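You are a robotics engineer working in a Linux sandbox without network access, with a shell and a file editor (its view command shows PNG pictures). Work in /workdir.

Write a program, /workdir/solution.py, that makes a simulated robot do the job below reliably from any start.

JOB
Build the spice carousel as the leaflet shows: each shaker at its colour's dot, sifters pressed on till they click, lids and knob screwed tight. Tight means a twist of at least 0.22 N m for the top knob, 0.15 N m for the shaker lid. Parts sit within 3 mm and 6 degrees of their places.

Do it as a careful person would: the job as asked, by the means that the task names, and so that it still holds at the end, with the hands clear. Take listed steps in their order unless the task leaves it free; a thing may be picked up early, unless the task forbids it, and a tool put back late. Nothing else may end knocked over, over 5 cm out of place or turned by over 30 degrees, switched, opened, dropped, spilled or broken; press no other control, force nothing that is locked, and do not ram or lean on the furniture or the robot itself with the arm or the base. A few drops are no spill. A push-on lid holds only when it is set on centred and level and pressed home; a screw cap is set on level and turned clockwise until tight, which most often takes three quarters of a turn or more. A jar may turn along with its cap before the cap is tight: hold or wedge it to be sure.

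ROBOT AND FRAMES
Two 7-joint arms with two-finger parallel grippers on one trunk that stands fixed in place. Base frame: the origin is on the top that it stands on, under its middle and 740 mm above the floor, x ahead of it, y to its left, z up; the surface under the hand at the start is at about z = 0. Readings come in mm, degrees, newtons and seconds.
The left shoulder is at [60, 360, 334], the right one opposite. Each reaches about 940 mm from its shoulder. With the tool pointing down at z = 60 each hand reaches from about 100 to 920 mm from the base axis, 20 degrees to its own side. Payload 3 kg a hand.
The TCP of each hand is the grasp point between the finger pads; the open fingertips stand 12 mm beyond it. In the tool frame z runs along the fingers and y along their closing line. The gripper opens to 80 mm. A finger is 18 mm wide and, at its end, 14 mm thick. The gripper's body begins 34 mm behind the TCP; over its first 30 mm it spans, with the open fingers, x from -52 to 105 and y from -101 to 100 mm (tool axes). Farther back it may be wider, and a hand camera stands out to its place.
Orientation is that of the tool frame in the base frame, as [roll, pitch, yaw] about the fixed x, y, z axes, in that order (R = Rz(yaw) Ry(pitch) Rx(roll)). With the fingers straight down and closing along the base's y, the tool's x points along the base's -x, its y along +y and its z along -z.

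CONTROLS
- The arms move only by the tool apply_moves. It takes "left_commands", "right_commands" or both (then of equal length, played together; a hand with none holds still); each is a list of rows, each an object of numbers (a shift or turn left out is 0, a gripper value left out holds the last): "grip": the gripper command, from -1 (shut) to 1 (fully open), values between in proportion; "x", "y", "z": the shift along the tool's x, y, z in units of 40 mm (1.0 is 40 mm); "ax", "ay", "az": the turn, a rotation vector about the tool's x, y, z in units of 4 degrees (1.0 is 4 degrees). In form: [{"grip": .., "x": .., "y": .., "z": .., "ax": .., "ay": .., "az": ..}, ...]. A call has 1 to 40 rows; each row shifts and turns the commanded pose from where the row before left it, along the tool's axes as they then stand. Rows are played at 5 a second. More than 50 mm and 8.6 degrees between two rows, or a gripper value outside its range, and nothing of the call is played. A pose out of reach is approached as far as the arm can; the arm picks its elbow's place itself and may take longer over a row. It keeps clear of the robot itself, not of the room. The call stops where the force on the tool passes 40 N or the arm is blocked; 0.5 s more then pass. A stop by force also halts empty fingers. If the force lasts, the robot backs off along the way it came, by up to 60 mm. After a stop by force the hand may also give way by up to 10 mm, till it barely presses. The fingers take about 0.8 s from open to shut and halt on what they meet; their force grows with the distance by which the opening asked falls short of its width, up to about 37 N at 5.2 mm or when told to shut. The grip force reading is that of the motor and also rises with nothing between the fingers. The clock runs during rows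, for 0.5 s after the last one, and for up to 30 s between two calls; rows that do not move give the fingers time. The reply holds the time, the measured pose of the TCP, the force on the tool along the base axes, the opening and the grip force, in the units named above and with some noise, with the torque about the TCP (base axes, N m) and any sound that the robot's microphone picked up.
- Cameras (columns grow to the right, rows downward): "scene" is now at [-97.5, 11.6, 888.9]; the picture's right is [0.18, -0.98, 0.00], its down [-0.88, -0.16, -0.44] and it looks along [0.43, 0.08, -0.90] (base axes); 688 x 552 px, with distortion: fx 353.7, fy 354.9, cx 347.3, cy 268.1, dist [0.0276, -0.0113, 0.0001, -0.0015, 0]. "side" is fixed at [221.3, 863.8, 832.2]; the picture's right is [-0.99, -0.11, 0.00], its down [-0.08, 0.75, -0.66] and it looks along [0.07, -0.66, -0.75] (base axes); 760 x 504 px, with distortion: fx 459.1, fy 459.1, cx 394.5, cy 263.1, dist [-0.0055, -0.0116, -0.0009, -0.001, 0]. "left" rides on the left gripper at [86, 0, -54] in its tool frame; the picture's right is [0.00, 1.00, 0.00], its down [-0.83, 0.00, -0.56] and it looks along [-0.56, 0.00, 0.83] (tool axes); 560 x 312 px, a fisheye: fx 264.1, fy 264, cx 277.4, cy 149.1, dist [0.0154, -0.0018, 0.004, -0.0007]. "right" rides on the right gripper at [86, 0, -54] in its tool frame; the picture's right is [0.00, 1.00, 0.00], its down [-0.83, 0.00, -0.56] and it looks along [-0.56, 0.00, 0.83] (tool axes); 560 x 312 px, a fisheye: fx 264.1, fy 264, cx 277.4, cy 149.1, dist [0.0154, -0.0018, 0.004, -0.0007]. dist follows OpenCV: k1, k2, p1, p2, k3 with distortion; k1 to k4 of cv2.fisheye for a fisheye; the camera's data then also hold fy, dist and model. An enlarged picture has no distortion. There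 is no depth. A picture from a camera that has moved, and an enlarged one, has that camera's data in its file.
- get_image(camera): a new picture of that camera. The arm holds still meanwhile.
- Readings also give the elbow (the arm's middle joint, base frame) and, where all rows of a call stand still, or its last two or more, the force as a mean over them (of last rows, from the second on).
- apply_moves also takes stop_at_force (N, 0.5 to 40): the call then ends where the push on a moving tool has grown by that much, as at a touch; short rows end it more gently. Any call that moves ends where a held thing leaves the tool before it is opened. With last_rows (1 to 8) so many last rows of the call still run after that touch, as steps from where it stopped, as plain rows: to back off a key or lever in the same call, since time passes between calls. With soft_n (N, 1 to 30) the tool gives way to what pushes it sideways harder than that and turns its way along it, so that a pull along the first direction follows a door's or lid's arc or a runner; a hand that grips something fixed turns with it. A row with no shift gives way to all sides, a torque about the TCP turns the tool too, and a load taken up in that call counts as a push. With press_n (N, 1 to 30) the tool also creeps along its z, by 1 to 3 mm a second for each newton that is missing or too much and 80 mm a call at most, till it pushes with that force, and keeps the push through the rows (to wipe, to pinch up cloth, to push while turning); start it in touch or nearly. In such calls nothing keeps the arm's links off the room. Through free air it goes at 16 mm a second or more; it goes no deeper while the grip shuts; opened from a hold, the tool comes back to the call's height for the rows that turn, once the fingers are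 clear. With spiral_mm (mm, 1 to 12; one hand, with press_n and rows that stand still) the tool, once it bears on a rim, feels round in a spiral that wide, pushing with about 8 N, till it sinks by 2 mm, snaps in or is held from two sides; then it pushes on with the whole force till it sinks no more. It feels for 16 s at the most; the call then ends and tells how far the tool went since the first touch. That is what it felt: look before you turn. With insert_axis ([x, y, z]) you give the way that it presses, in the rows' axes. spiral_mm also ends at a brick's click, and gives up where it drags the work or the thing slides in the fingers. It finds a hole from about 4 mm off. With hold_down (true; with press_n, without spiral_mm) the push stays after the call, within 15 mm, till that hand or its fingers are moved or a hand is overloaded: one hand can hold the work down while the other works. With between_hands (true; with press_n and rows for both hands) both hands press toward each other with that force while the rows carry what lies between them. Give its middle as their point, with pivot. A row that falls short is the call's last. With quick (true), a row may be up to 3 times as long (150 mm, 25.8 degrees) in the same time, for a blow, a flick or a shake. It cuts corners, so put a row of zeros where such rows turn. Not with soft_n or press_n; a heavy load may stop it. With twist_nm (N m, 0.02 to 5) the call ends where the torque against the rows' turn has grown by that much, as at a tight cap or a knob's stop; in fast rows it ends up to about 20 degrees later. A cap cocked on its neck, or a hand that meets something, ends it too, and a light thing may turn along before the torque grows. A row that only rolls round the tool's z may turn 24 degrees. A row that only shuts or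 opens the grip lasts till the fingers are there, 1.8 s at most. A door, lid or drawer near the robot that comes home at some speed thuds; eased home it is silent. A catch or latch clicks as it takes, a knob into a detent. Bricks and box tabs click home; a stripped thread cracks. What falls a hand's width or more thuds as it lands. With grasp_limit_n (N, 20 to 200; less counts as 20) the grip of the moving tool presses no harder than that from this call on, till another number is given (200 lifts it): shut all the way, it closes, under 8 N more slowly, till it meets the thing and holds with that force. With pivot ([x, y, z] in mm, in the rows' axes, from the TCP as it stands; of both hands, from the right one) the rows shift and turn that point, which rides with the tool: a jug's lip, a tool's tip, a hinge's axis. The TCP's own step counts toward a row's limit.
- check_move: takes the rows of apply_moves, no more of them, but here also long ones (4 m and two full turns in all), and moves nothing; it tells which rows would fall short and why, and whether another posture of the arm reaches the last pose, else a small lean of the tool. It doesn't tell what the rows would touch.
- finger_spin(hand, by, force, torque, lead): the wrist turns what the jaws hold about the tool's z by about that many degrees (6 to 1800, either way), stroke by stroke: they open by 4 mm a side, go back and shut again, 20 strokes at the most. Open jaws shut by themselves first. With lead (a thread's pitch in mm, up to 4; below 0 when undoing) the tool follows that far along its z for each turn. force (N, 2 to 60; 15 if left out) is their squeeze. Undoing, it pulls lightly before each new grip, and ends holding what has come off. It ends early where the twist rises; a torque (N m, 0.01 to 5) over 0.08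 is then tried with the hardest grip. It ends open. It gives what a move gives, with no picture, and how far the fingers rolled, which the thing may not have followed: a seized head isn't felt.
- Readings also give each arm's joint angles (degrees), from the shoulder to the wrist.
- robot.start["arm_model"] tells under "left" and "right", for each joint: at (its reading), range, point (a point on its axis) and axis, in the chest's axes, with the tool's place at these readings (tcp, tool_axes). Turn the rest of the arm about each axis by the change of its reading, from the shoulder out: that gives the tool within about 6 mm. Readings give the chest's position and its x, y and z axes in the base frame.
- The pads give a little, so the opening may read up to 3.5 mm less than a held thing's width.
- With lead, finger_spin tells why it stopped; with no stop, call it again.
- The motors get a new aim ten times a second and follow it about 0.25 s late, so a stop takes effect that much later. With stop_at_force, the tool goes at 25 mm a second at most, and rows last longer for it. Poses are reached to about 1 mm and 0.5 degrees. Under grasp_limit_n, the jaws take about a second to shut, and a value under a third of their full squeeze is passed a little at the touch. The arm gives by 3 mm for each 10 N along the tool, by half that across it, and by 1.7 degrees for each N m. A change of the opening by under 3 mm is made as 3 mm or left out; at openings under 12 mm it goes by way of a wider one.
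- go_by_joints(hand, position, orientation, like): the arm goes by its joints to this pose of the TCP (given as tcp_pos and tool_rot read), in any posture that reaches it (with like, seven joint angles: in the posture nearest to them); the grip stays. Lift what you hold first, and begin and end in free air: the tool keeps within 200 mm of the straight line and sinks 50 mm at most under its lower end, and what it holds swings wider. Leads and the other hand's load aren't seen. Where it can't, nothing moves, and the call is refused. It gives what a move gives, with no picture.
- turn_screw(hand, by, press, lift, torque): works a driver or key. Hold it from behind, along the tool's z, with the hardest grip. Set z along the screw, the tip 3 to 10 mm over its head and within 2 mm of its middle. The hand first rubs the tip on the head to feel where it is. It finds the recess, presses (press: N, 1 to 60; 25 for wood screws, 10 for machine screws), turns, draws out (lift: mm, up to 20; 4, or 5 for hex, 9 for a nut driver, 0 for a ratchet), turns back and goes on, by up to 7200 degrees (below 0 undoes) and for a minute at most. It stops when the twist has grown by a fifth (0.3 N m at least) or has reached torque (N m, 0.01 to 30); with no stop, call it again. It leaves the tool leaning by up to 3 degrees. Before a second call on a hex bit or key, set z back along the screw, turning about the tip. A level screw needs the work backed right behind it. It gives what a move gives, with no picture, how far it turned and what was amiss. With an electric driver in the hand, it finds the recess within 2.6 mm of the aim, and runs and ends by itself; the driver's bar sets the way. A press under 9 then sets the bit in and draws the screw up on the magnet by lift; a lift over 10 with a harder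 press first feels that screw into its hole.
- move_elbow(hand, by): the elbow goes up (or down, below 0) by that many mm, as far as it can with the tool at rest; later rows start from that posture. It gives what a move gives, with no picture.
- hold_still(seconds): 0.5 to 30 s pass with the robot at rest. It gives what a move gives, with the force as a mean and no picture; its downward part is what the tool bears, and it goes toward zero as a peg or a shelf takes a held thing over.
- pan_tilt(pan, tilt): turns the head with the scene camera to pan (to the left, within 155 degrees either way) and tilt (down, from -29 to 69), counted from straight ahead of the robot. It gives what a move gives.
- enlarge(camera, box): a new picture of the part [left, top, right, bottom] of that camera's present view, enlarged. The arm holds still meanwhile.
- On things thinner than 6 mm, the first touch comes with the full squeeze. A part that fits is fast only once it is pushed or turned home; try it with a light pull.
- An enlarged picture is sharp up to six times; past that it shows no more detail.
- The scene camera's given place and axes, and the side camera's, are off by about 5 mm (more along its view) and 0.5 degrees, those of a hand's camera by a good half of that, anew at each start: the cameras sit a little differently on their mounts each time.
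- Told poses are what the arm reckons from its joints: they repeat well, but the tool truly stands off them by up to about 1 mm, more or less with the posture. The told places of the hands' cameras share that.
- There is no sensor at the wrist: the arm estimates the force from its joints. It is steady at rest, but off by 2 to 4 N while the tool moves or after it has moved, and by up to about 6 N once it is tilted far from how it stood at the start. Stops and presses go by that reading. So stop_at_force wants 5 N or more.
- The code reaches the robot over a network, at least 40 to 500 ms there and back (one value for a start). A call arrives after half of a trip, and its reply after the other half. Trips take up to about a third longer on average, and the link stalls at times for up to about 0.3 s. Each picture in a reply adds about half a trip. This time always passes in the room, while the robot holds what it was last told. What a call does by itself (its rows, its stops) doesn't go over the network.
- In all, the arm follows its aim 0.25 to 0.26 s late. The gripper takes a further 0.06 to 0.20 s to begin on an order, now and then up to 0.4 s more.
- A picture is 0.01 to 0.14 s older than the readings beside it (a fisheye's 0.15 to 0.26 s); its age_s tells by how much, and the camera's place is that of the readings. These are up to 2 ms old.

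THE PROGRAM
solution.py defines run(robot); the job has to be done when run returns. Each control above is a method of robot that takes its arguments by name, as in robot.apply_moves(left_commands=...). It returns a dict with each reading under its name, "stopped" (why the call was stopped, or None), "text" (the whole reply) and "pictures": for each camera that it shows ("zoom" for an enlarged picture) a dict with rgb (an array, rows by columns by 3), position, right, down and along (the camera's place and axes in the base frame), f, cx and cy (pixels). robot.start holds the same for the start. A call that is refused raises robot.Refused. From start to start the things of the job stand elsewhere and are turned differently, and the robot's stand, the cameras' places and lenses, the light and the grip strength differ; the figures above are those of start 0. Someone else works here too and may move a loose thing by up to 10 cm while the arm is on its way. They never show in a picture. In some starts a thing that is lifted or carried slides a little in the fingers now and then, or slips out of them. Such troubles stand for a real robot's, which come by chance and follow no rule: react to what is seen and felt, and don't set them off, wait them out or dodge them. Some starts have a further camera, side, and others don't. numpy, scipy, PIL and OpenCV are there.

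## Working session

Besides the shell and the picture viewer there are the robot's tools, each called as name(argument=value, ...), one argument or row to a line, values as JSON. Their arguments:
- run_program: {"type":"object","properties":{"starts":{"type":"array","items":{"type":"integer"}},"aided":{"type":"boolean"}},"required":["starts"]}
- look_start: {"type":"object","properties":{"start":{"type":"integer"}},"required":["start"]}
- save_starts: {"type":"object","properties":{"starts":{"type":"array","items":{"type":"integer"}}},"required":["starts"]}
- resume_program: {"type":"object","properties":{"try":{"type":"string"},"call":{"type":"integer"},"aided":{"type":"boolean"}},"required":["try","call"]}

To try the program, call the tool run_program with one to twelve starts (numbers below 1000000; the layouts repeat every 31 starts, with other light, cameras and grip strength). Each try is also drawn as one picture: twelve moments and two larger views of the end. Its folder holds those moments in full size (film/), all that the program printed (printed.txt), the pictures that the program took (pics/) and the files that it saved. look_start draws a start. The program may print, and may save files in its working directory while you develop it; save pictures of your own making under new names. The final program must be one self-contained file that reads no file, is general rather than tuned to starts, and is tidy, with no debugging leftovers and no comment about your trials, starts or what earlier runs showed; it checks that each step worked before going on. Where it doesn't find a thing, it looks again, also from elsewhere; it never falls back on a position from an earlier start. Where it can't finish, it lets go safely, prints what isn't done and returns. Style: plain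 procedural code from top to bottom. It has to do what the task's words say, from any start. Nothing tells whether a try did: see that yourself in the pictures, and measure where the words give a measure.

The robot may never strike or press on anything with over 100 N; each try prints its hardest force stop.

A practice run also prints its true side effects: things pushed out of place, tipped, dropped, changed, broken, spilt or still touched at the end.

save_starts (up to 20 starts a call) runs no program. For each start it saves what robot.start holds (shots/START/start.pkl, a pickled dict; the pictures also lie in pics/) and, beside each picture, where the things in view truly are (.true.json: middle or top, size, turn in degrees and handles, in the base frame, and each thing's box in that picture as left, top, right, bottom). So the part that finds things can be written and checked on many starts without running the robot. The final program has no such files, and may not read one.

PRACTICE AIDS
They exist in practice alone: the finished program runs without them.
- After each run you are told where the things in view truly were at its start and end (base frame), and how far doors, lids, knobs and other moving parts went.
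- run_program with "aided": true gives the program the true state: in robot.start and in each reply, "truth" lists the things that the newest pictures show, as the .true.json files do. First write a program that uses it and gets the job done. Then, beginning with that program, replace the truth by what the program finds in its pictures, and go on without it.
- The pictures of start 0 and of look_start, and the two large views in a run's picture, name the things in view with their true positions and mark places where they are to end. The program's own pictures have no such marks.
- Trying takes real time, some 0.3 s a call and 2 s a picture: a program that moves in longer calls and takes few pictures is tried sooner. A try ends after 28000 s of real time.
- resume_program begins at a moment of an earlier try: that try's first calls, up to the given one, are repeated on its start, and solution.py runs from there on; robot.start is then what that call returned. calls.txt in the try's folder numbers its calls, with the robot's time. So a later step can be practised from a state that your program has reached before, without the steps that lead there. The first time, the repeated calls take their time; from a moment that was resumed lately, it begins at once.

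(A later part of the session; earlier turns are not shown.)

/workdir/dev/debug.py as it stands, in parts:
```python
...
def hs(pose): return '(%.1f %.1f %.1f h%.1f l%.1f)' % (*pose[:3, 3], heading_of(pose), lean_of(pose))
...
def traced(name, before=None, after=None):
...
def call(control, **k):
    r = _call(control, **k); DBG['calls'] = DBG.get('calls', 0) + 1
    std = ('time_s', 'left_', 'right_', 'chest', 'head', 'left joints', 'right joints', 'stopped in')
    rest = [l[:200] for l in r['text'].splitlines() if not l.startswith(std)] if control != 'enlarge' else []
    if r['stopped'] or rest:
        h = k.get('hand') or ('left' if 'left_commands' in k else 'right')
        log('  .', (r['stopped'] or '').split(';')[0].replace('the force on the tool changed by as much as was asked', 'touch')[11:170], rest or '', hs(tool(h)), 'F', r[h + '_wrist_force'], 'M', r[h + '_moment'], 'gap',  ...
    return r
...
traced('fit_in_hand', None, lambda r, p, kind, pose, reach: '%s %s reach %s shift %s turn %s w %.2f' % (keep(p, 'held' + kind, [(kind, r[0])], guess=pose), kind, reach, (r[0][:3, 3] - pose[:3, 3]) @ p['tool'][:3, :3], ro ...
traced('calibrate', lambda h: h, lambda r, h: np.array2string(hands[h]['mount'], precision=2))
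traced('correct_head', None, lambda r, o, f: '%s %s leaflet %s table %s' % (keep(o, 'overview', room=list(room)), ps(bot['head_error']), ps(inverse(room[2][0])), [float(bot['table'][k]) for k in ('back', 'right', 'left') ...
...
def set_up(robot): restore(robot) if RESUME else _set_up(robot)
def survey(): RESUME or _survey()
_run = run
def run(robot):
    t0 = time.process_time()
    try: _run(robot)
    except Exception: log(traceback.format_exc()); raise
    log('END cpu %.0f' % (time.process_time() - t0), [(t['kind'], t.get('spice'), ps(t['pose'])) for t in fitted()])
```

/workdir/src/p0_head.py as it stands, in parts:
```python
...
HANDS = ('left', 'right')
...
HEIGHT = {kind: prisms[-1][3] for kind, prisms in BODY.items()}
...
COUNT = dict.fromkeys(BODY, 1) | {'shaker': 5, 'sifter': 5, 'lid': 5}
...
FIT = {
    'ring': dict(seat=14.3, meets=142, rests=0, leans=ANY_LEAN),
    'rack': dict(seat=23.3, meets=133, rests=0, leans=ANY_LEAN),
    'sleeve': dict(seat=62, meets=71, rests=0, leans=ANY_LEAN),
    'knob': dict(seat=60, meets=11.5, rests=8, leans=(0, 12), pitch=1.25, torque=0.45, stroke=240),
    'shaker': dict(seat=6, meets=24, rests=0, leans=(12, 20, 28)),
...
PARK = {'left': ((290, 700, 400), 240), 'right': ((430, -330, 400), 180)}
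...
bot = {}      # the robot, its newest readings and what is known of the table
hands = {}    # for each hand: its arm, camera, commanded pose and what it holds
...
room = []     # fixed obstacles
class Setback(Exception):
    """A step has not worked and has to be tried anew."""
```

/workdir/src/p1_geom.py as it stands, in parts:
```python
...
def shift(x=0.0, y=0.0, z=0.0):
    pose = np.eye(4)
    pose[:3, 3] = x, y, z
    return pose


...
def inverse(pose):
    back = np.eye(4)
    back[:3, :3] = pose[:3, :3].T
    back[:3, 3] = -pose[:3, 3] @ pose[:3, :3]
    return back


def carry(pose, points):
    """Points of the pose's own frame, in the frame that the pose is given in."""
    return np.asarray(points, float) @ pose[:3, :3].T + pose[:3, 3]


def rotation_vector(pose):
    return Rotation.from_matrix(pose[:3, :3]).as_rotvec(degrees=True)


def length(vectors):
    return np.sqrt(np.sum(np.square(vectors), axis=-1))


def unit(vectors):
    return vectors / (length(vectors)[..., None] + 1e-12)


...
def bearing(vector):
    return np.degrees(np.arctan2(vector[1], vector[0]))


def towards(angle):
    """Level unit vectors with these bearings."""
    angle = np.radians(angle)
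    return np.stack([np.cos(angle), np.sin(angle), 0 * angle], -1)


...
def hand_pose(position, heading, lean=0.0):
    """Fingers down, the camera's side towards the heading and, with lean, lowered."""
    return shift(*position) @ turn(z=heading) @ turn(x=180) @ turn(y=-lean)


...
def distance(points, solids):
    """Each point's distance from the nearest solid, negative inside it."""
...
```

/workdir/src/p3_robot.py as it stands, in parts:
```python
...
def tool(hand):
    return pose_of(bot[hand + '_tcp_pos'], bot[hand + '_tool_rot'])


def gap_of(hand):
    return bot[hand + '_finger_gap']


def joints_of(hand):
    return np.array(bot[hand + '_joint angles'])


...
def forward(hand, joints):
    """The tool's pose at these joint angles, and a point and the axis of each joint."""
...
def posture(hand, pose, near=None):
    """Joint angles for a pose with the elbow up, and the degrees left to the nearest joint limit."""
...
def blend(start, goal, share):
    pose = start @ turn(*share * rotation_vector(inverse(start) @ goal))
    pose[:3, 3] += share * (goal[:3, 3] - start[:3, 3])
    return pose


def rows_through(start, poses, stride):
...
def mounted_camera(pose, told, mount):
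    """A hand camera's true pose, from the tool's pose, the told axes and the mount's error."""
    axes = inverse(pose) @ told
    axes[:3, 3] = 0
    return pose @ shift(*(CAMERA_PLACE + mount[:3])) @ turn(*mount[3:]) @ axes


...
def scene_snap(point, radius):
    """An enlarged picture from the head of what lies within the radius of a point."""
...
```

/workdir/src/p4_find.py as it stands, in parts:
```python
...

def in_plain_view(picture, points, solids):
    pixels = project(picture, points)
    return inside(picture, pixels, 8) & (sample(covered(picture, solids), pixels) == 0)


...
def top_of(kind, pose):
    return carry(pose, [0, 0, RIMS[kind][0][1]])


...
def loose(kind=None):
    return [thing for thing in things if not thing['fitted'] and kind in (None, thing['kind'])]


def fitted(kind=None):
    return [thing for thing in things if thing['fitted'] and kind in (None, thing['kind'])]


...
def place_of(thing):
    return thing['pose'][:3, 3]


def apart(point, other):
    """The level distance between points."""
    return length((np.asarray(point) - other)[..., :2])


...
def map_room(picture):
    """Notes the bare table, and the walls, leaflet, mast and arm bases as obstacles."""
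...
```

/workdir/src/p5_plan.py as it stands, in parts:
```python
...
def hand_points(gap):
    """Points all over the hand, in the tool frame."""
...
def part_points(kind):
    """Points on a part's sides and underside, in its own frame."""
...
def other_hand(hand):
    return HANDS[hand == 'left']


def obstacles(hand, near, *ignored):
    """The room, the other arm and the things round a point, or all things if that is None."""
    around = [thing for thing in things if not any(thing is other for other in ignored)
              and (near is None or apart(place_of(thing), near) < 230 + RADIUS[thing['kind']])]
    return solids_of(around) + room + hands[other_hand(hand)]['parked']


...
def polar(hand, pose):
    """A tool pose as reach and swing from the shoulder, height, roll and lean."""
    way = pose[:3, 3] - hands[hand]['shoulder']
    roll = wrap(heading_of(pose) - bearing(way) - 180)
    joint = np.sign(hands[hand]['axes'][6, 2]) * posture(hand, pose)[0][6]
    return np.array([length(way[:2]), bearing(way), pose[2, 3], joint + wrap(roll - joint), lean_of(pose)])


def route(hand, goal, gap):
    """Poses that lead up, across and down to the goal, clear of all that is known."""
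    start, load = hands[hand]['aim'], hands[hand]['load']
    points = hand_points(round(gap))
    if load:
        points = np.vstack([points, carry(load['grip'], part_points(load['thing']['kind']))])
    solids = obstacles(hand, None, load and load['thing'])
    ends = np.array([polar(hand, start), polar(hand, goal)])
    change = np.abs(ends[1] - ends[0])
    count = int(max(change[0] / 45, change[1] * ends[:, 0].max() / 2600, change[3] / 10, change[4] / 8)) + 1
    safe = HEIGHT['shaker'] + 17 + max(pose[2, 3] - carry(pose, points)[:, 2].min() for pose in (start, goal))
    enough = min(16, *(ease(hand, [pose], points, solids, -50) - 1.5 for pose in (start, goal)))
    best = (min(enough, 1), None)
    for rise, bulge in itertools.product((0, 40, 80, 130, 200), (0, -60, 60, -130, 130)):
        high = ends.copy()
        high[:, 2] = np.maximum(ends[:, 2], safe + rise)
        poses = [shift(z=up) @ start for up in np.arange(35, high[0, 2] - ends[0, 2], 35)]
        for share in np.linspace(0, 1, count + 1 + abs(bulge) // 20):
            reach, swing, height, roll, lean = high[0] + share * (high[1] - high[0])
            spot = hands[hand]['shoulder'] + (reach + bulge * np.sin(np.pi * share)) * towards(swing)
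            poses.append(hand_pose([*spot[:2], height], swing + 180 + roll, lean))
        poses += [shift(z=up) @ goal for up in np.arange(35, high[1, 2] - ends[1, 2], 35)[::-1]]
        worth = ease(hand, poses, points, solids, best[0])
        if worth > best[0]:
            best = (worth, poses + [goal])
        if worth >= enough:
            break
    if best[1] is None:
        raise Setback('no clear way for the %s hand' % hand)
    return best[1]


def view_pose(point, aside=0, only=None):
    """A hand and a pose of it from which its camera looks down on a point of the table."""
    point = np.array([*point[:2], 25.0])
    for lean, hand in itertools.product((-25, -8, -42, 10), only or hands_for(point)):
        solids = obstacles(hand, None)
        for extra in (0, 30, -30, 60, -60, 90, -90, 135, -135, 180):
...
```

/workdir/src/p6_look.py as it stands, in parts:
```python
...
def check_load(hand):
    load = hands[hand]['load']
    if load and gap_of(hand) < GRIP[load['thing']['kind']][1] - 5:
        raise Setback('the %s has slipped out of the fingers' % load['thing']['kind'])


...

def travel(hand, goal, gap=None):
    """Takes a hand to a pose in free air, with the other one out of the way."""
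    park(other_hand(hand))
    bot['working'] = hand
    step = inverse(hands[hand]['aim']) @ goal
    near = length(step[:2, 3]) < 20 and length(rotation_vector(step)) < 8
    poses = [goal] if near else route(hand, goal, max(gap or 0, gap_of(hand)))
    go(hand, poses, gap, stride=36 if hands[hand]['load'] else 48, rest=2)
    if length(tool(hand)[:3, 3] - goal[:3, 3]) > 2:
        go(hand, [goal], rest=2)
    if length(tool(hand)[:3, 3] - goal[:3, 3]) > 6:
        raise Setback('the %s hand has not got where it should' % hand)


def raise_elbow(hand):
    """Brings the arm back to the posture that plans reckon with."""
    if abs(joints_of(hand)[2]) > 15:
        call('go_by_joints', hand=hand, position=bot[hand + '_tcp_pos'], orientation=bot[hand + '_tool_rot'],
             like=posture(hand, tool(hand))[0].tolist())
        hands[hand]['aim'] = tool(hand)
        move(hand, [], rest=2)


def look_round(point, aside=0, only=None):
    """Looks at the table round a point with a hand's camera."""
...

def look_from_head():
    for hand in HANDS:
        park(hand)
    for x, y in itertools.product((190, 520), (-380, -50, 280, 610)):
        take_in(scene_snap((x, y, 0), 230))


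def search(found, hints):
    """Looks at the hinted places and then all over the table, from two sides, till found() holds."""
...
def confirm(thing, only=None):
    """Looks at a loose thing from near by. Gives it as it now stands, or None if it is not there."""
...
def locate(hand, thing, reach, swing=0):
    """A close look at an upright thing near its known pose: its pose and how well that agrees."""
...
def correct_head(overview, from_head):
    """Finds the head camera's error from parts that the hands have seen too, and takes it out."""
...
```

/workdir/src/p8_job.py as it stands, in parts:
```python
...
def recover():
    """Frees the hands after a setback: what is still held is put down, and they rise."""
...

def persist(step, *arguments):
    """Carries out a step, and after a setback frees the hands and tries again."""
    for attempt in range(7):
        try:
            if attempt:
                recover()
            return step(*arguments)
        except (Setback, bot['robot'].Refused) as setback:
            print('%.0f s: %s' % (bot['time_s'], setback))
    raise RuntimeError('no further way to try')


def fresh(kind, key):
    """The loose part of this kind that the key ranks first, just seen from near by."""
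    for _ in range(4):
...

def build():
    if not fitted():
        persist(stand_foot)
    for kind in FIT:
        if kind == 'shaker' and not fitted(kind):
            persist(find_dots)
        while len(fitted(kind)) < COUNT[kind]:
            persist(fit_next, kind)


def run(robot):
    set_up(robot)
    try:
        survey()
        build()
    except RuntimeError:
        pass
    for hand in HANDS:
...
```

```bash
cd /workdir && python3 - <<'EOF'
import re
def sub(path, old, new):
    s = open(path).read()
    assert s.count(old) == 1, (path, old[:60], s.count(old))
    open(path, 'w').write(s.replace(old, new))
def subdef(path, name, new):
    s = open(path).read()
    m = re.search(r'^def %s\(.*?(?=^def |^@|^# ---|\Z)' % name, s, re.S | re.M)
    assert m, name
    open(path, 'w').write(s[:m.start()] + (new.strip('\n') + '\n\n\n' if new.strip() else '') + s[m.end():])
open('dev/ed.py', 'w').write('''import re, glob
def _where(pattern):
    hits = [f for f in sorted(glob.glob('/workdir/src/p*.py')) if re.search(pattern, open(f).read(), re.M)]
    assert len(hits) == 1, (pattern, hits)
    return hits[0]
def sub(old, new):
    path = _where(re.escape(old)); s = open(path).read()
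    assert s.count(old) == 1, (path, old[:60], s.count(old))
    open(path, 'w').write(s.replace(old, new))
def subdef(name, new):
    path = _where(r'^def %s\\(' % name); s = open(path).read()
    m = re.search(r'^def %s\\(.*?(?=^def |^@|^# ---|\\Z)' % name, s, re.S | re.M)
    open(path, 'w').write(s[:m.start()] + (new.strip('\\n') + '\\n\\n\\n' if new.strip() else '') + s[m.end():])
''')
EOF
python3 - <<'EOF'
exec(open('/workdir/dev/ed.py').read())
subdef('in_plain_view', '')
subdef('ease', '''
def clearance(hand, joints, points, solids):
    """The least room that the forearm and these points of the tool have in a posture."""
    pose, bones, _ = forward(hand, joints)
    arm = np.vstack([np.linspace(bones[3], bones[4], 6), carry(pose, [0, 0, -215])])
    away = distance(np.vstack([arm, carry(pose, points)]), solids)
    return min(away[:7].min() - 62, away[7:].min())


def ease(hand, poses, points, solids, floor=0.0):
    """The least room that the arm and these points of the tool have in the poses.

    A joint near its limit counts as little room. The search ends once it is under the floor.
    """
    joints, least = None, 40.0
    for pose in poses:
        joints, spare = posture(hand, pose, joints)
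        least = min(least, 2.5 * (spare - 2))
        if least > floor:
            least = min(least, clearance(hand, joints, points, solids))
        if least <= floor:
            break
    return least
''')
subdef('route', '''
def route(hand, goal, gap):
    """A way to the goal, clear of all that is known: the pose to rise to, and those to swing through."""
    start, load = hands[hand]['aim'], hands[hand]['load']
    points = hand_points(round(gap))
    if load:
        points = np.vstack([points, carry(load['grip'], part_points(load['thing']['kind']))])
    solids = obstacles(hand, None, load and load['thing'])
    ends = np.array([polar(hand, start), polar(hand, goal)])
    safe = HEIGHT['shaker'] + 22 + max(pose[2, 3] - carry(pose, points)[:, 2].min() for pose in (start, goal))
    enough = min(20, *(ease(hand, [pose], points, solids, -50) - 1.5 for pose in (start, goal)))
    best = (min(enough, 1), None)
    for rise, bulge in itertools.product((0, 40, 80, 130, 200), (0, -60, 60, -130, 130)):
        high = ends.copy()
        high[:, 2] = np.maximum(ends[:, 2], safe + rise)
        hops, stations = max(int(abs(ends[1, 1] - ends[0, 1]) / 60) + 1, 3 if bulge else 1), []
        for share in np.linspace(0, 1, hops + 1)[1:]:
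            reach, swing, height, roll, lean = high[0] + share * (high[1] - high[0])
            spot = hands[hand]['shoulder'] + (reach + bulge * np.sin(np.pi * share)) * towards(swing)
            stations.append(hand_pose([*spot[:2], height], swing + 180 + roll, lean))
        top, stations[-1] = (shift(z=up) @ pose for up, pose in zip(high[:, 2] - ends[:, 2], (start, goal)))
        upright_ways = [shift(z=up) @ pose for pose, height in zip((start, goal), high[:, 2] - ends[:, 2])
                        for up in np.arange(35, height, 35)]
        worth = ease(hand, upright_ways + stations, points, solids, best[0])
        postures = [posture(hand, top, joints_of(hand))[0]] + [posture(hand, pose)[0] for pose in stations]
        for before, after in zip(postures, postures[1:]):
            for joints in np.linspace(before, after, int(np.max(abs(after - before) / [4, 4, 4, 4, 8, 8, 10])) + 2):
                if worth > best[0]:
                    worth = min(worth, clearance(hand, joints, points, solids))
        if worth > best[0]:
            best = (worth, (top, stations))
        if worth >= enough:
            break
    if best[1] is None:
        raise Setback('no clear way for the %s hand' % hand)
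    return best[1]
''')
subdef('park', '''
def swing_to(hand, pose):
    """Goes to a pose by the joints, which keeps the elbow where the plans reckon with it."""
    angles = Rotation.from_matrix(pose[:3, :3]).as_euler('xyz', degrees=True)
    call('go_by_joints', hand=hand, position=pose[:3, 3].tolist(), orientation=angles.tolist(),
         like=posture(hand, pose)[0].tolist())
    note_aim(hand, pose)
    check_move_done(hand)


def cross_to(hand, goal, gap):
    """Takes a hand up, across and down to a pose."""
    top, stations = route(hand, goal, max(gap or 0, gap_of(hand)))
    stride = 36 if hands[hand]['load'] else 48
    if top[2, 3] > hands[hand]['aim'][2, 3] + 3:
        go(hand, [top], stride=stride)
    for station in stations:
        swing_to(hand, station)
    go(hand, [goal], gap, stride=stride, rest=2)


def park(hand):
    goal = hand_pose(*PARK[hand])
    if length(tool(hand)[:3, 3] - goal[:3, 3]) > 15:
        if not room:
            go(hand, [shift(z=goal[2, 3] - tool(hand)[2, 3]) @ tool(hand)])
        cross_to(hand, goal, 80)
''')
subdef('travel', '''
def travel(hand, goal, gap=None):
    """Takes a hand to a pose in free air, with the other one out of the way."""
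    park(other_hand(hand))
    bot['working'] = hand
    step = inverse(hands[hand]['aim']) @ goal
    if length(step[:2, 3]) < 20 and length(rotation_vector(step)) < 8:
        go(hand, [goal], gap, stride=36, rest=2)
    else:
        cross_to(hand, goal, gap)
    if length(tool(hand)[:3, 3] - goal[:3, 3]) > 2:
        go(hand, [goal], rest=2)
    if length(tool(hand)[:3, 3] - goal[:3, 3]) > 6:
        raise Setback('the %s hand has not got where it should' % hand)
''')
subdef('raise_elbow', '')
sub("        raise_elbow(hand)\n", "")
subdef('go', '''
def check_move_done(hand):
    check_load(hand)
    if bot['stopped']:
        raise Setback('the %s hand was %s' % (hand, bot['stopped']))


def go(hand, poses, gap=None, **options):
    """A move through free air."""
    move(hand, poses, gap, **options)
    check_move_done(hand)
''')
subdef('move', '''
def note_aim(hand, meant):
    """Keeps track of the pose from which the next rows will start."""
    now = tool(hand)
    off = inverse(meant) @ now
    settled = length(off[:3, 3]) < 0.9 and length(rotation_vector(off)) < 0.3 and not bot['stopped']
    hands[hand]['aim'] = blend(meant, now, 0.35) if settled else now


def move(hand, poses, gap=None, stride=48, rest=0, **options):
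    """Leads the tool through the poses and rests for some rows; tells why it stopped, or None."""
    start = hands[hand]['aim']
    rows = rows_through(start, poses, stride) + [{'z': 0.0} for _ in range(rest)]
    if gap is not None:
        rows = rows or [{}]
        rows[0]['grip'] = float(np.clip(gap / 40 - 1, -1, 1))
    for first in range(0, len(rows), 40):
        if call('apply_moves', **{hand + '_commands': rows[first:first + 40]}, **options)['stopped']:
            break
    note_aim(hand, poses[-1] if poses else start)
    return bot['stopped']
''')
subdef('calibrate', '''
def views_round(hand, mark):
    """Poses from which a hand's camera sees a part from several sides and distances."""
    arm, top = hands[hand], top_of(mark['kind'], mark['pose'])
    middle = bearing(top - arm['shoulder']) + 180 + np.sign(arm['axes'][6, 2]) * arm['limits'][6].mean() / 2
    solids, views = obstacles(hand, None), []
    for roll, lean, height, aside in ((60, 0, 150, 20), (60, -15, 70, -20), (10, -15, 150, 0), (0, 0, 70, 20),
                                      (-50, -15, 100, -20), (-100, 0, 70, 0), (-100, -15, 150, -30)):
        poses = [hand_pose(top + [0, 0, height + extra] + aside * towards(middle + roll + 90), middle + roll, lean)
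                 for extra in (0, 40, 80)]
        views += [pose for pose in poses if ease(hand, [pose], hand_points(80), solids, 15) > 15][:1]
    return views


def calibrate(hand):
    """Finds how the hand's camera sits on its mount, from several views of one part."""
    marks = sorted((thing for thing in loose() if thing['kind'] in ('ring', 'sifter', 'lid', 'knob')),
                   key=lambda thing: abs(apart(place_of(thing), hands[hand]['shoulder']) - 500)
                   + 60 * (thing['kind'] in ('lid', 'knob')) + 90 * (7 - len(views_round(hand, thing))))
    mark = marks and confirm(marks[bot['attempt'] % len(marks)], [hand])
    if not mark:
        raise Setback('no part to check the camera on')
    top, views = top_of(mark['kind'], mark['pose']) * [0, 0, 1], []
    for pose in views_round(hand, mark):
        travel(hand, pose)
        seen, worth = locate(hand, mark, 8)
        if worth > 0.55:
            views.append((bot['picture'], carry(inverse(bot['picture']['camera']), seen[:3, 3] + top)))

    def misfit(values):
        errors = [values[:3] / 3, values[3:6] / 0.5, values[8:] / 1.0]
        for picture, seen in views:
            error = carry(inverse(mounted_camera(picture['tool'], picture['told'], values[:6])), values[6:] + top) - seen
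            depth = error @ unit(seen)
            errors += [(error - depth * unit(seen)) / 0.12, [depth]]
        return np.concatenate(errors)

    fit = least_squares(misfit, np.r_[np.zeros(6), place_of(mark)])
    if len(views) < 5 or np.abs(fit.fun).max() > 6:
        raise Setback('the views of the %s do not agree' % mark['kind'])
    hands[hand]['mount'] = fit.x[:6]
    look_round(place_of(mark), 0, [hand])
''')
subdef('persist', '''
def persist(step, *arguments):
    """Carries out a step, and after a setback frees the hands and tries again. Tells whether it worked."""
    for attempt in range(7):
        try:
            if attempt:
                recover()
            bot['attempt'] = attempt
            step(*arguments)
            return True
        except (Setback, bot['robot'].Refused) as setback:
            print('%.0f s: %s' % (bot['time_s'], setback))
    return False
''')
subdef('survey', '''
def survey():
    """Maps the room and the parts, and finds the cameras' errors. Tells whether that worked."""
    if not persist(park_both):
        return False
    overview = scene_snap((450, 130, 0), 640)
    map_room(overview)
    look_from_head()
    from_head = list(things)
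    if not all(persist(calibrate, hand) for hand in HANDS):
        return False
    correct_head(overview, from_head)
    return persist(find_all)
''')
sub('''def look_from_head():
    for hand in HANDS:
        park(hand)
''', '''def park_both():
    for hand in HANDS:
        park(hand)


def look_from_head():
    park_both()
''')
subdef('build', '''
def build():
    """Goes through the leaflet's steps, as far as they can be done."""
    if not (fitted() or persist(stand_foot)):
        return
    for kind in FIT:
        if kind == 'shaker' and not fitted(kind) and not persist(find_dots):
            return
        while len(fitted(kind)) < COUNT[kind]:
            if not persist(fit_next, kind):
                return


def withdraw():
    recover()
    park_both()
''')
subdef('run', '''
def run(robot):
    set_up(robot)
    if survey():
        build()
    if not persist(withdraw):
        for hand in HANDS:
            move(hand, [], 80)
    for kind, count in COUNT.items():
        if len(fitted(kind)) < count:
            print('not done: %d x %s' % (count - len(fitted(kind)), kind))
''')
EOF
sed -i 's/^def survey(): RESUME or _survey()/def survey(): return RESUME or _survey()/' dev/debug.py
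cat >> dev/debug.py <<'EOF'
def _sw(r, h, p): return '%s want %s err %.1f J %s' % (hs(tool(h)), hs(p), length(tool(h)[:3, 3] - p[:3, 3]), joints_of(h).round())
if os.environ.get('X') is None: traced('swing_to', None, _sw)
EOF
dev/mk
```

```text
1761 lines
```

run_program(
  starts=[6,1,4],
)

```text
start 6: the program ran to its end; ended at 397 s after 232 calls; force stops 0; side effects: none; picture: runs/017_start6/film.png
truly, at the start (base frame, mm): carousel foot middle [344.0, 182.0, 79.0], turned -5.0 degrees; glide ring middle [485.0, 219.0, 5.0], turned -90.0 degrees; jar rack middle [395.0, 552.0, 31.0], turned -137.0 degrees; handle sleeve middle [281.0, 317.0, 30.0], turned -159.0 degrees; cumin shaker middle [419.0, -244.0, 42.0], turned 154.0 degrees; chilli shaker middle [419.0, -44.0, 42.0], turned 152.0 degrees; garlic shaker middle [614.0, -162.0, 42.0], turned 66.0 degrees; oregano shaker middle [513.0, -50.0, 42.0], turned 81.0 degrees; paprika shaker middle [500.0, -229.0, 42.0], turned -28.0 degrees; top knob middle [505.0, 317.0, 12.0], turned -104.0 degrees; sifter middle [347.0, 64.0, 5.0], turned -166.0 degrees; shaker lid middle [438.0, 65.0, 12.0], turned 35.0 degrees; sifter middle [244.0, -66.0, 5.0], turned 165.0 degrees; shaker lid middle [411.0, -121.0, 12.0], turned -109.0 degrees; sifter middle [155.0, -63.0, 5.0], turned -120.0 degrees; shaker lid middle [334.0, -86.0, 12.0], turned -80.0 degrees
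truly, at the end (base frame, mm): carousel foot middle [280.0, 119.0, 79.0], turned -4.0 degrees; glide ring middle [280.0, 119.0, 19.0], turned -86.0 degrees; jar rack middle [281.0, 119.0, 54.0], turned 164.0 degrees; handle sleeve middle [281.0, 317.0, 30.0], turned -159.0 degrees; cumin shaker middle [419.0, -244.0, 42.0], turned 154.0 degrees; chilli shaker middle [419.0, -44.0, 42.0], turned 152.0 degrees; garlic shaker middle [614.0, -162.0, 42.0], turned 66.0 degrees; oregano shaker middle [513.0, -50.0, 42.0], turned 81.0 degrees; paprika shaker middle [500.0, -229.0, 42.0], turned -28.0 degrees; top knob middle [505.0, 317.0, 12.0], turned -104.0 degrees; sifter middle [460.0, 141.0, 5.0], turned 164.0 degrees; shaker lid middle [438.0, 65.0, 12.0], turned 35.0 degrees; sifter middle [244.0, -66.0, 5.0], turned 165.0 degrees; shaker lid middle [411.0, -121.0, 12.0], turned -109.0 degrees; sifter middle [155.0, -63.0, 5.0], turned -120.0 degrees; shaker lid middle [334.0, -86.0, 12.0], turned -80.0 degrees
364 s: it found no way there; nothing moved
368 s: it found no way there; nothing moved
371 s: it found no way there; nothing moved
375 s: it found no way there; nothing moved
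379 s: it found no way there; nothing moved
383 s: it found no way there; nothing moved
387 s: it found no way there; nothing moved
not done: 1 x sleeve
not done: 1 x knob
not done: 5 x shaker
not done: 5 x sifter
not done: 5 x lid

start 1: the program ran to its end; ended at 352 s after 243 calls; force stops 0; side effects: none; picture: runs/017_start1/film.png
truly, at the start (base frame, mm): carousel foot middle [320.0, 305.0, 79.0], turned 58.0 degrees; glide ring middle [173.0, 214.0, 5.0], turned 180.0 degrees; jar rack middle [327.0, 546.0, 31.0], turned -88.0 degrees; handle sleeve middle [476.0, 176.0, 30.0], turned 143.0 degrees; cumin shaker middle [550.0, -127.0, 42.0], turned 155.0 degrees; chilli shaker middle [430.0, 85.0, 42.0], turned -90.0 degrees; garlic shaker middle [477.0, -190.0, 42.0], turned -112.0 degrees; oregano shaker middle [549.0, 35.0, 42.0], turned 110.0 degrees; paprika shaker middle [443.0, -20.0, 42.0], turned 150.0 degrees; top knob middle [458.0, 299.0, 12.0], turned 167.0 degrees; sifter middle [270.0, 154.0, 5.0], turned 174.0 degrees; shaker lid middle [384.0, 151.0, 12.0], turned 180.0 degrees; sifter middle [125.0, 70.0, 5.0], turned -95.0 degrees; shaker lid middle [331.0, 62.0, 12.0], turned 2.0 degrees; sifter middle [243.0, -60.0, 5.0], turned 67.0 degrees; shaker lid middle [354.0, -5.0, 12.0], turned -66.0 degrees
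truly, at the end (base frame, mm): carousel foot middle [320.0, 305.0, 79.0], turned 58.0 degrees; glide ring middle [173.0, 214.0, 5.0], turned 180.0 degrees; jar rack middle [327.0, 546.0, 31.0], turned -88.0 degrees; handle sleeve middle [476.0, 176.0, 30.0], turned 143.0 degrees; cumin shaker middle [550.0, -127.0, 42.0], turned 155.0 degrees; chilli shaker middle [640.0, -59.0, 42.0], turned -89.0 degrees; garlic shaker middle [477.0, -190.0, 42.0], turned -112.0 degrees; oregano shaker middle [549.0, 35.0, 42.0], turned 110.0 degrees; paprika shaker middle [443.0, -20.0, 42.0], turned 150.0 degrees; top knob middle [458.0, 299.0, 12.0], turned 167.0 degrees; sifter middle [199.0, 20.0, 5.0], turned 164.0 degrees; shaker lid middle [79.0, 160.0, 12.0], turned 180.0 degrees; sifter middle [125.0, 70.0, 5.0], turned -95.0 degrees; shaker lid middle [400.0, -100.0, 12.0], turned 41.0 degrees; sifter middle [243.0, -60.0, 5.0], turned 67.0 degrees; shaker lid middle [354.0, -5.0, 12.0], turned -66.0 degrees
82 s: no part to check the camera on
276 s: it found no way there; nothing moved
287 s: it found no way there; nothing moved
299 s: it found no way there; nothing moved
310 s: it found no way there; nothing moved
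321 s: it found no way there; nothing moved
333 s: it found no way there; nothing moved
344 s: it found no way there; nothing moved
not done: 1 x foot
not done: 1 x ring
not done: 1 x rack
not done: 1 x sleeve
not done: 1 x knob
not done: 5 x shaker
not done: 5 x sifter
not done: 5 x lid

start 4: the program ran to its end; ended at 1710 s after 1229 calls; force stops 0; side effects: none; picture: runs/017_start4/film.png
truly, at the start (base frame, mm): carousel foot middle [378.0, 128.0, 79.0], turned -163.0 degrees; glide ring middle [151.0, 100.0, 5.0], turned 99.0 degrees; jar rack middle [274.0, 491.0, 31.0], turned 131.0 degrees; handle sleeve middle [260.0, 110.0, 30.0], turned -98.0 degrees; cumin shaker middle [519.0, -257.0, 42.0], turned -41.0 degrees; chilli shaker middle [502.0, -15.0, 42.0], turned -91.0 degrees; garlic shaker middle [594.0, -331.0, 42.0], turned 65.0 degrees; oregano shaker middle [485.0, -102.0, 42.0], turned 82.0 degrees; paprika shaker middle [440.0, -242.0, 42.0], turned -92.0 degrees; top knob middle [510.0, 246.0, 12.0], turned 19.0 degrees; sifter middle [208.0, -1.0, 5.0], turned 39.0 degrees; shaker lid middle [430.0, -5.0, 12.0], turned -77.0 degrees; sifter middle [290.0, -7.0, 5.0], turned -88.0 degrees; shaker lid middle [391.0, -95.0, 12.0], turned -113.0 degrees; sifter middle [135.0, -68.0, 5.0], turned 79.0 degrees; shaker lid middle [368.0, -182.0, 12.0], turned -91.0 degrees
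truly, at the end (base frame, mm): carousel foot middle [323.0, 161.0, 79.0], turned -168.0 degrees; glide ring middle [322.0, 162.0, 18.0], turned 94.0 degrees; jar rack middle [322.0, 162.0, 54.0], turned 157.0 degrees; handle sleeve middle [322.0, 161.0, 115.0], turned 37.0 degrees; cumin shaker middle [347.0, 223.0, 70.0], turned 156.0 degrees; chilli shaker middle [272.0, 205.0, 70.0], turned -133.0 degrees; garlic shaker middle [266.0, 128.0, 70.0], turned 119.0 degrees; oregano shaker middle [338.0, 98.0, 70.0], turned -169.0 degrees; paprika shaker middle [388.0, 156.0, 70.0], turned 84.0 degrees; top knob middle [323.0, 161.0, 157.0], turned 84.0 degrees; sifter middle [338.0, 98.0, 110.0], turned 69.0 degrees; shaker lid middle [388.0, 156.0, 105.0], turned 156.0 degrees; sifter middle [272.0, 205.0, 110.0], turned -151.0 degrees; shaker lid middle [338.0, 98.0, 105.0], turned 179.0 degrees; sifter middle [388.0, 156.0, 110.0], turned 24.0 degrees; shaker lid middle [347.0, 223.0, 105.0], turned -106.0 degrees
78 s: no part to check the camera on
313 s: the sleeve has slipped out of the fingers
723 s: the shaker has slipped out of the fingers
906 s: the fingers have missed the sifter
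```

```bash
cd /workdir; cut -c1-200 runs/017_start6/log.txt | grep -n -B14 -m1 "no way there"; echo; cut -c1-200 runs/017_start1/log.txt | grep -B8 -m1 "no way there"; echo; cut -c1-200 runs/017_start1/log.txt | grep -B8 -A3 -m1 "no part"; grep -h "swing_to" runs/017*/log.txt | awk '{for(i=1;i<=NF;i++) if($i=="err") print $(i+1)}' | sort -n | awk '{a[NR]=$1} END{print NR, a[1], a[int(NR/2)], a[int(NR*0.95)], a[NR]}'
```

```text
141- 327.5 c196    fit_in_hand -> e055 rack reach 2 shift [ 0.  0. -0.] turn [ 0. -0. -0.] w 0.77
142- 335.6 c198      . row 25 (left hand): touch  (281.0 118.9 148.7 h150.2 l-11.9) F [0.1, 1.0, -4.9] M [-0.03, 0.09, -0.06] gap 29.6
143- 344.7 c199      . row 5 (left hand): it sank and bears again, or is held from two sides ['the left tool went since the first touch: [-0.9, -0.4, 0.2]'] (280.0 118.2 122.8 h150.2 l-12.0) F [2.9, 1.9, 
144- 345.8 c200   bring -> stroke 0 over 43.3 off [-1.7  0.1] (279.7 118.7 124.7 h150.2 l-11.9) F[1.6, 1.0, -5.1] M[-0.05, 0.33, 0.01] gap 29.6 J [ 44.  -7.   3. 162.   6.  37.  12.]
145- 349.0 c203   locate -> e056 rack (280.3 118.8 22.5 y1.5 t0.0) was (281.4 118.4 23.3 y0.0 t0.0) w 0.81
146- 349.0 c203  fit_next =========== sleeve
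147- 352.4 c204   swing_to -> (427.2 386.5 295.2 h195.0 l-5.9) want (427.5 386.3 295.3 h195.1 l-6.0) err 0.4 J [ -4. -26.  -0. 150.   1.  62.  10.]
148- 355.0 c205   swing_to -> (289.5 700.5 400.0 h240.1 l-0.1) want (290.0 700.0 400.0 h240.0 l-0.0) err 0.7 J [-55. -26.  -1. 135.   0.  71.   4.]
149- 359.5 c207   swing_to -> (494.5 -36.5 334.4 h171.0 l-12.5) want (494.5 -35.5 334.4 h171.0 l-12.5) err 1.0 J [ 28.   4.   6. 112.   8.  74.  40.]
150- 361.5 c208   swing_to -> (316.5 305.0 268.8 h161.9 l-24.7) want (316.9 305.4 268.8 h162.0 l-25.0) err 0.6 J [62. 36.  2. 78. 25. 73. 73.]
151- 363.8 c210   take_in -> e057 sleeve(281,317) sifter(460,142) knob(504,317) | 17 loose
152- 363.8 c210   open_seats -> 1
153- 363.8 c210   plan_carry -> sleeve [281.  317.4   0.2] ('right', '(281.0 317.4 54.0 h230.0 l-0.0)', '(280.3 118.8 85.3 y1.5 t0.0)')
154- 363.8 c210   take right sleeve
155: 363.8 c210    !! swing_to Refused('it found no way there; nothing moved')

 262.1 c188     . row 3 (right hand): touch  (199.9 20.0 14.3 h239.9 l-0.0) F [0.4, -1.4, 0.7] M [0.35, 0.04, 0.25] gap 34.8
 262.1 c188  bring -> stroke 0 over -0.0 off [0.1 0.4] (199.9 20.0 14.3 h239.9 l-0.0) F[0.4, -1.4, 0.7] M[0.35, 0.04, 0.25] gap 34.8 J [ 70.  22.  -0. 152.  -2.   6.  11.]
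 268.6 c192  swing_to -> (336.8 194.3 268.4 h243.4 l-25.1) want (337.0 194.0 268.8 h243.4 l-25.0) err 0.5 J [62. 33.  1. 79. -1. 94.  0.]
 270.2 c194  take_in -> e054 foot(320,304) ring(172,213) lid(355,-5) lid(93,158) sleeve(476,176) sifter(126,70) sifter(200,20) knob(458,298) | 20 loose
 274.5 c195  swing_to -> (355.1 290.0 268.7 h158.7 l-25.1) want (355.5 290.4 268.8 h158.6 l-25.0) err 0.6 J [60. 36. -0. 77. 26. 73. 72.]
 275.7 c197  take_in -> e055 foot(319,305) ring(172,213) lid(95,168) sleeve(476,176) knob(457,300) | 20 loose
 275.7 c197  plan_carry -> foot [319.5 304.9   0.9] ('right', '(319.5 304.9 128.0 h250.0 l-0.0)', '(320.0 160.0 0.0 y0.0 t0.0)')
 275.7 c197  take right foot
 275.7 c197   !! swing_to Refused('it found no way there; nothing moved')

  66.5 c48   take_in -> e017 ring(489,-10) lid(353,-4) lid(333,-176) lid(330,63) lid(288,-313) sifter(167,-181) sifter(242,-59) sifter(125,71) sifter(162,-249) sifter(268,154) | 21 loose
  66.5 c48  calibrate -> [-1.09 -1.48  2.04 -0.05  0.11 -0.18]
  66.5 c48  calibrate right
  72.1 c49   swing_to -> (480.7 157.0 313.0 h155.7 l-16.8) want (481.1 158.0 312.7 h155.7 l-16.6) err 1.1 J [ 26.  -3.  -1. 122.   0.  77.   1.]
  74.8 c50   swing_to -> (483.5 474.0 356.5 h197.8 l-8.3) want (483.5 474.6 356.3 h197.9 l-8.3) err 0.6 J [-15. -15.   0. 130.   0.  74.   2.]
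  76.7 c51   swing_to -> (289.2 700.3 400.0 h239.9 l-0.2) want (290.0 700.0 400.0 h240.0 l-0.0) err 0.9 J [-55. -26.  -1. 135.  -0.  71.   4.]
  80.5 c53   swing_to -> (518.3 14.4 268.3 h219.2 l-24.9) want (518.1 13.8 268.8 h219.2 l-25.0) err 0.8 J [39. 27.  0. 88. -0. 90.  0.]
  81.8 c55   take_in -> e018 shaker(441,-21) shaker(428,85) shaker(549,-130) shaker(476,-193) shaker(548,34) lid(381,151) sleeve(473,177) | 20 loose
  81.8 c55   !! calibrate Setback('no part to check the camera on')
  81.8 c55  recover 
  81.8 c55  calibrate right
  86.3 c56   swing_to -> (350.3 94.9 269.0 h237.6 l-25.0) want (350.2 95.0 268.8 h237.5 l-25.0) err 0.3 J [ 56.  17.   2. 102.  -1.  85.   0.]
285 0.1 0.5 0.9 1.9
```

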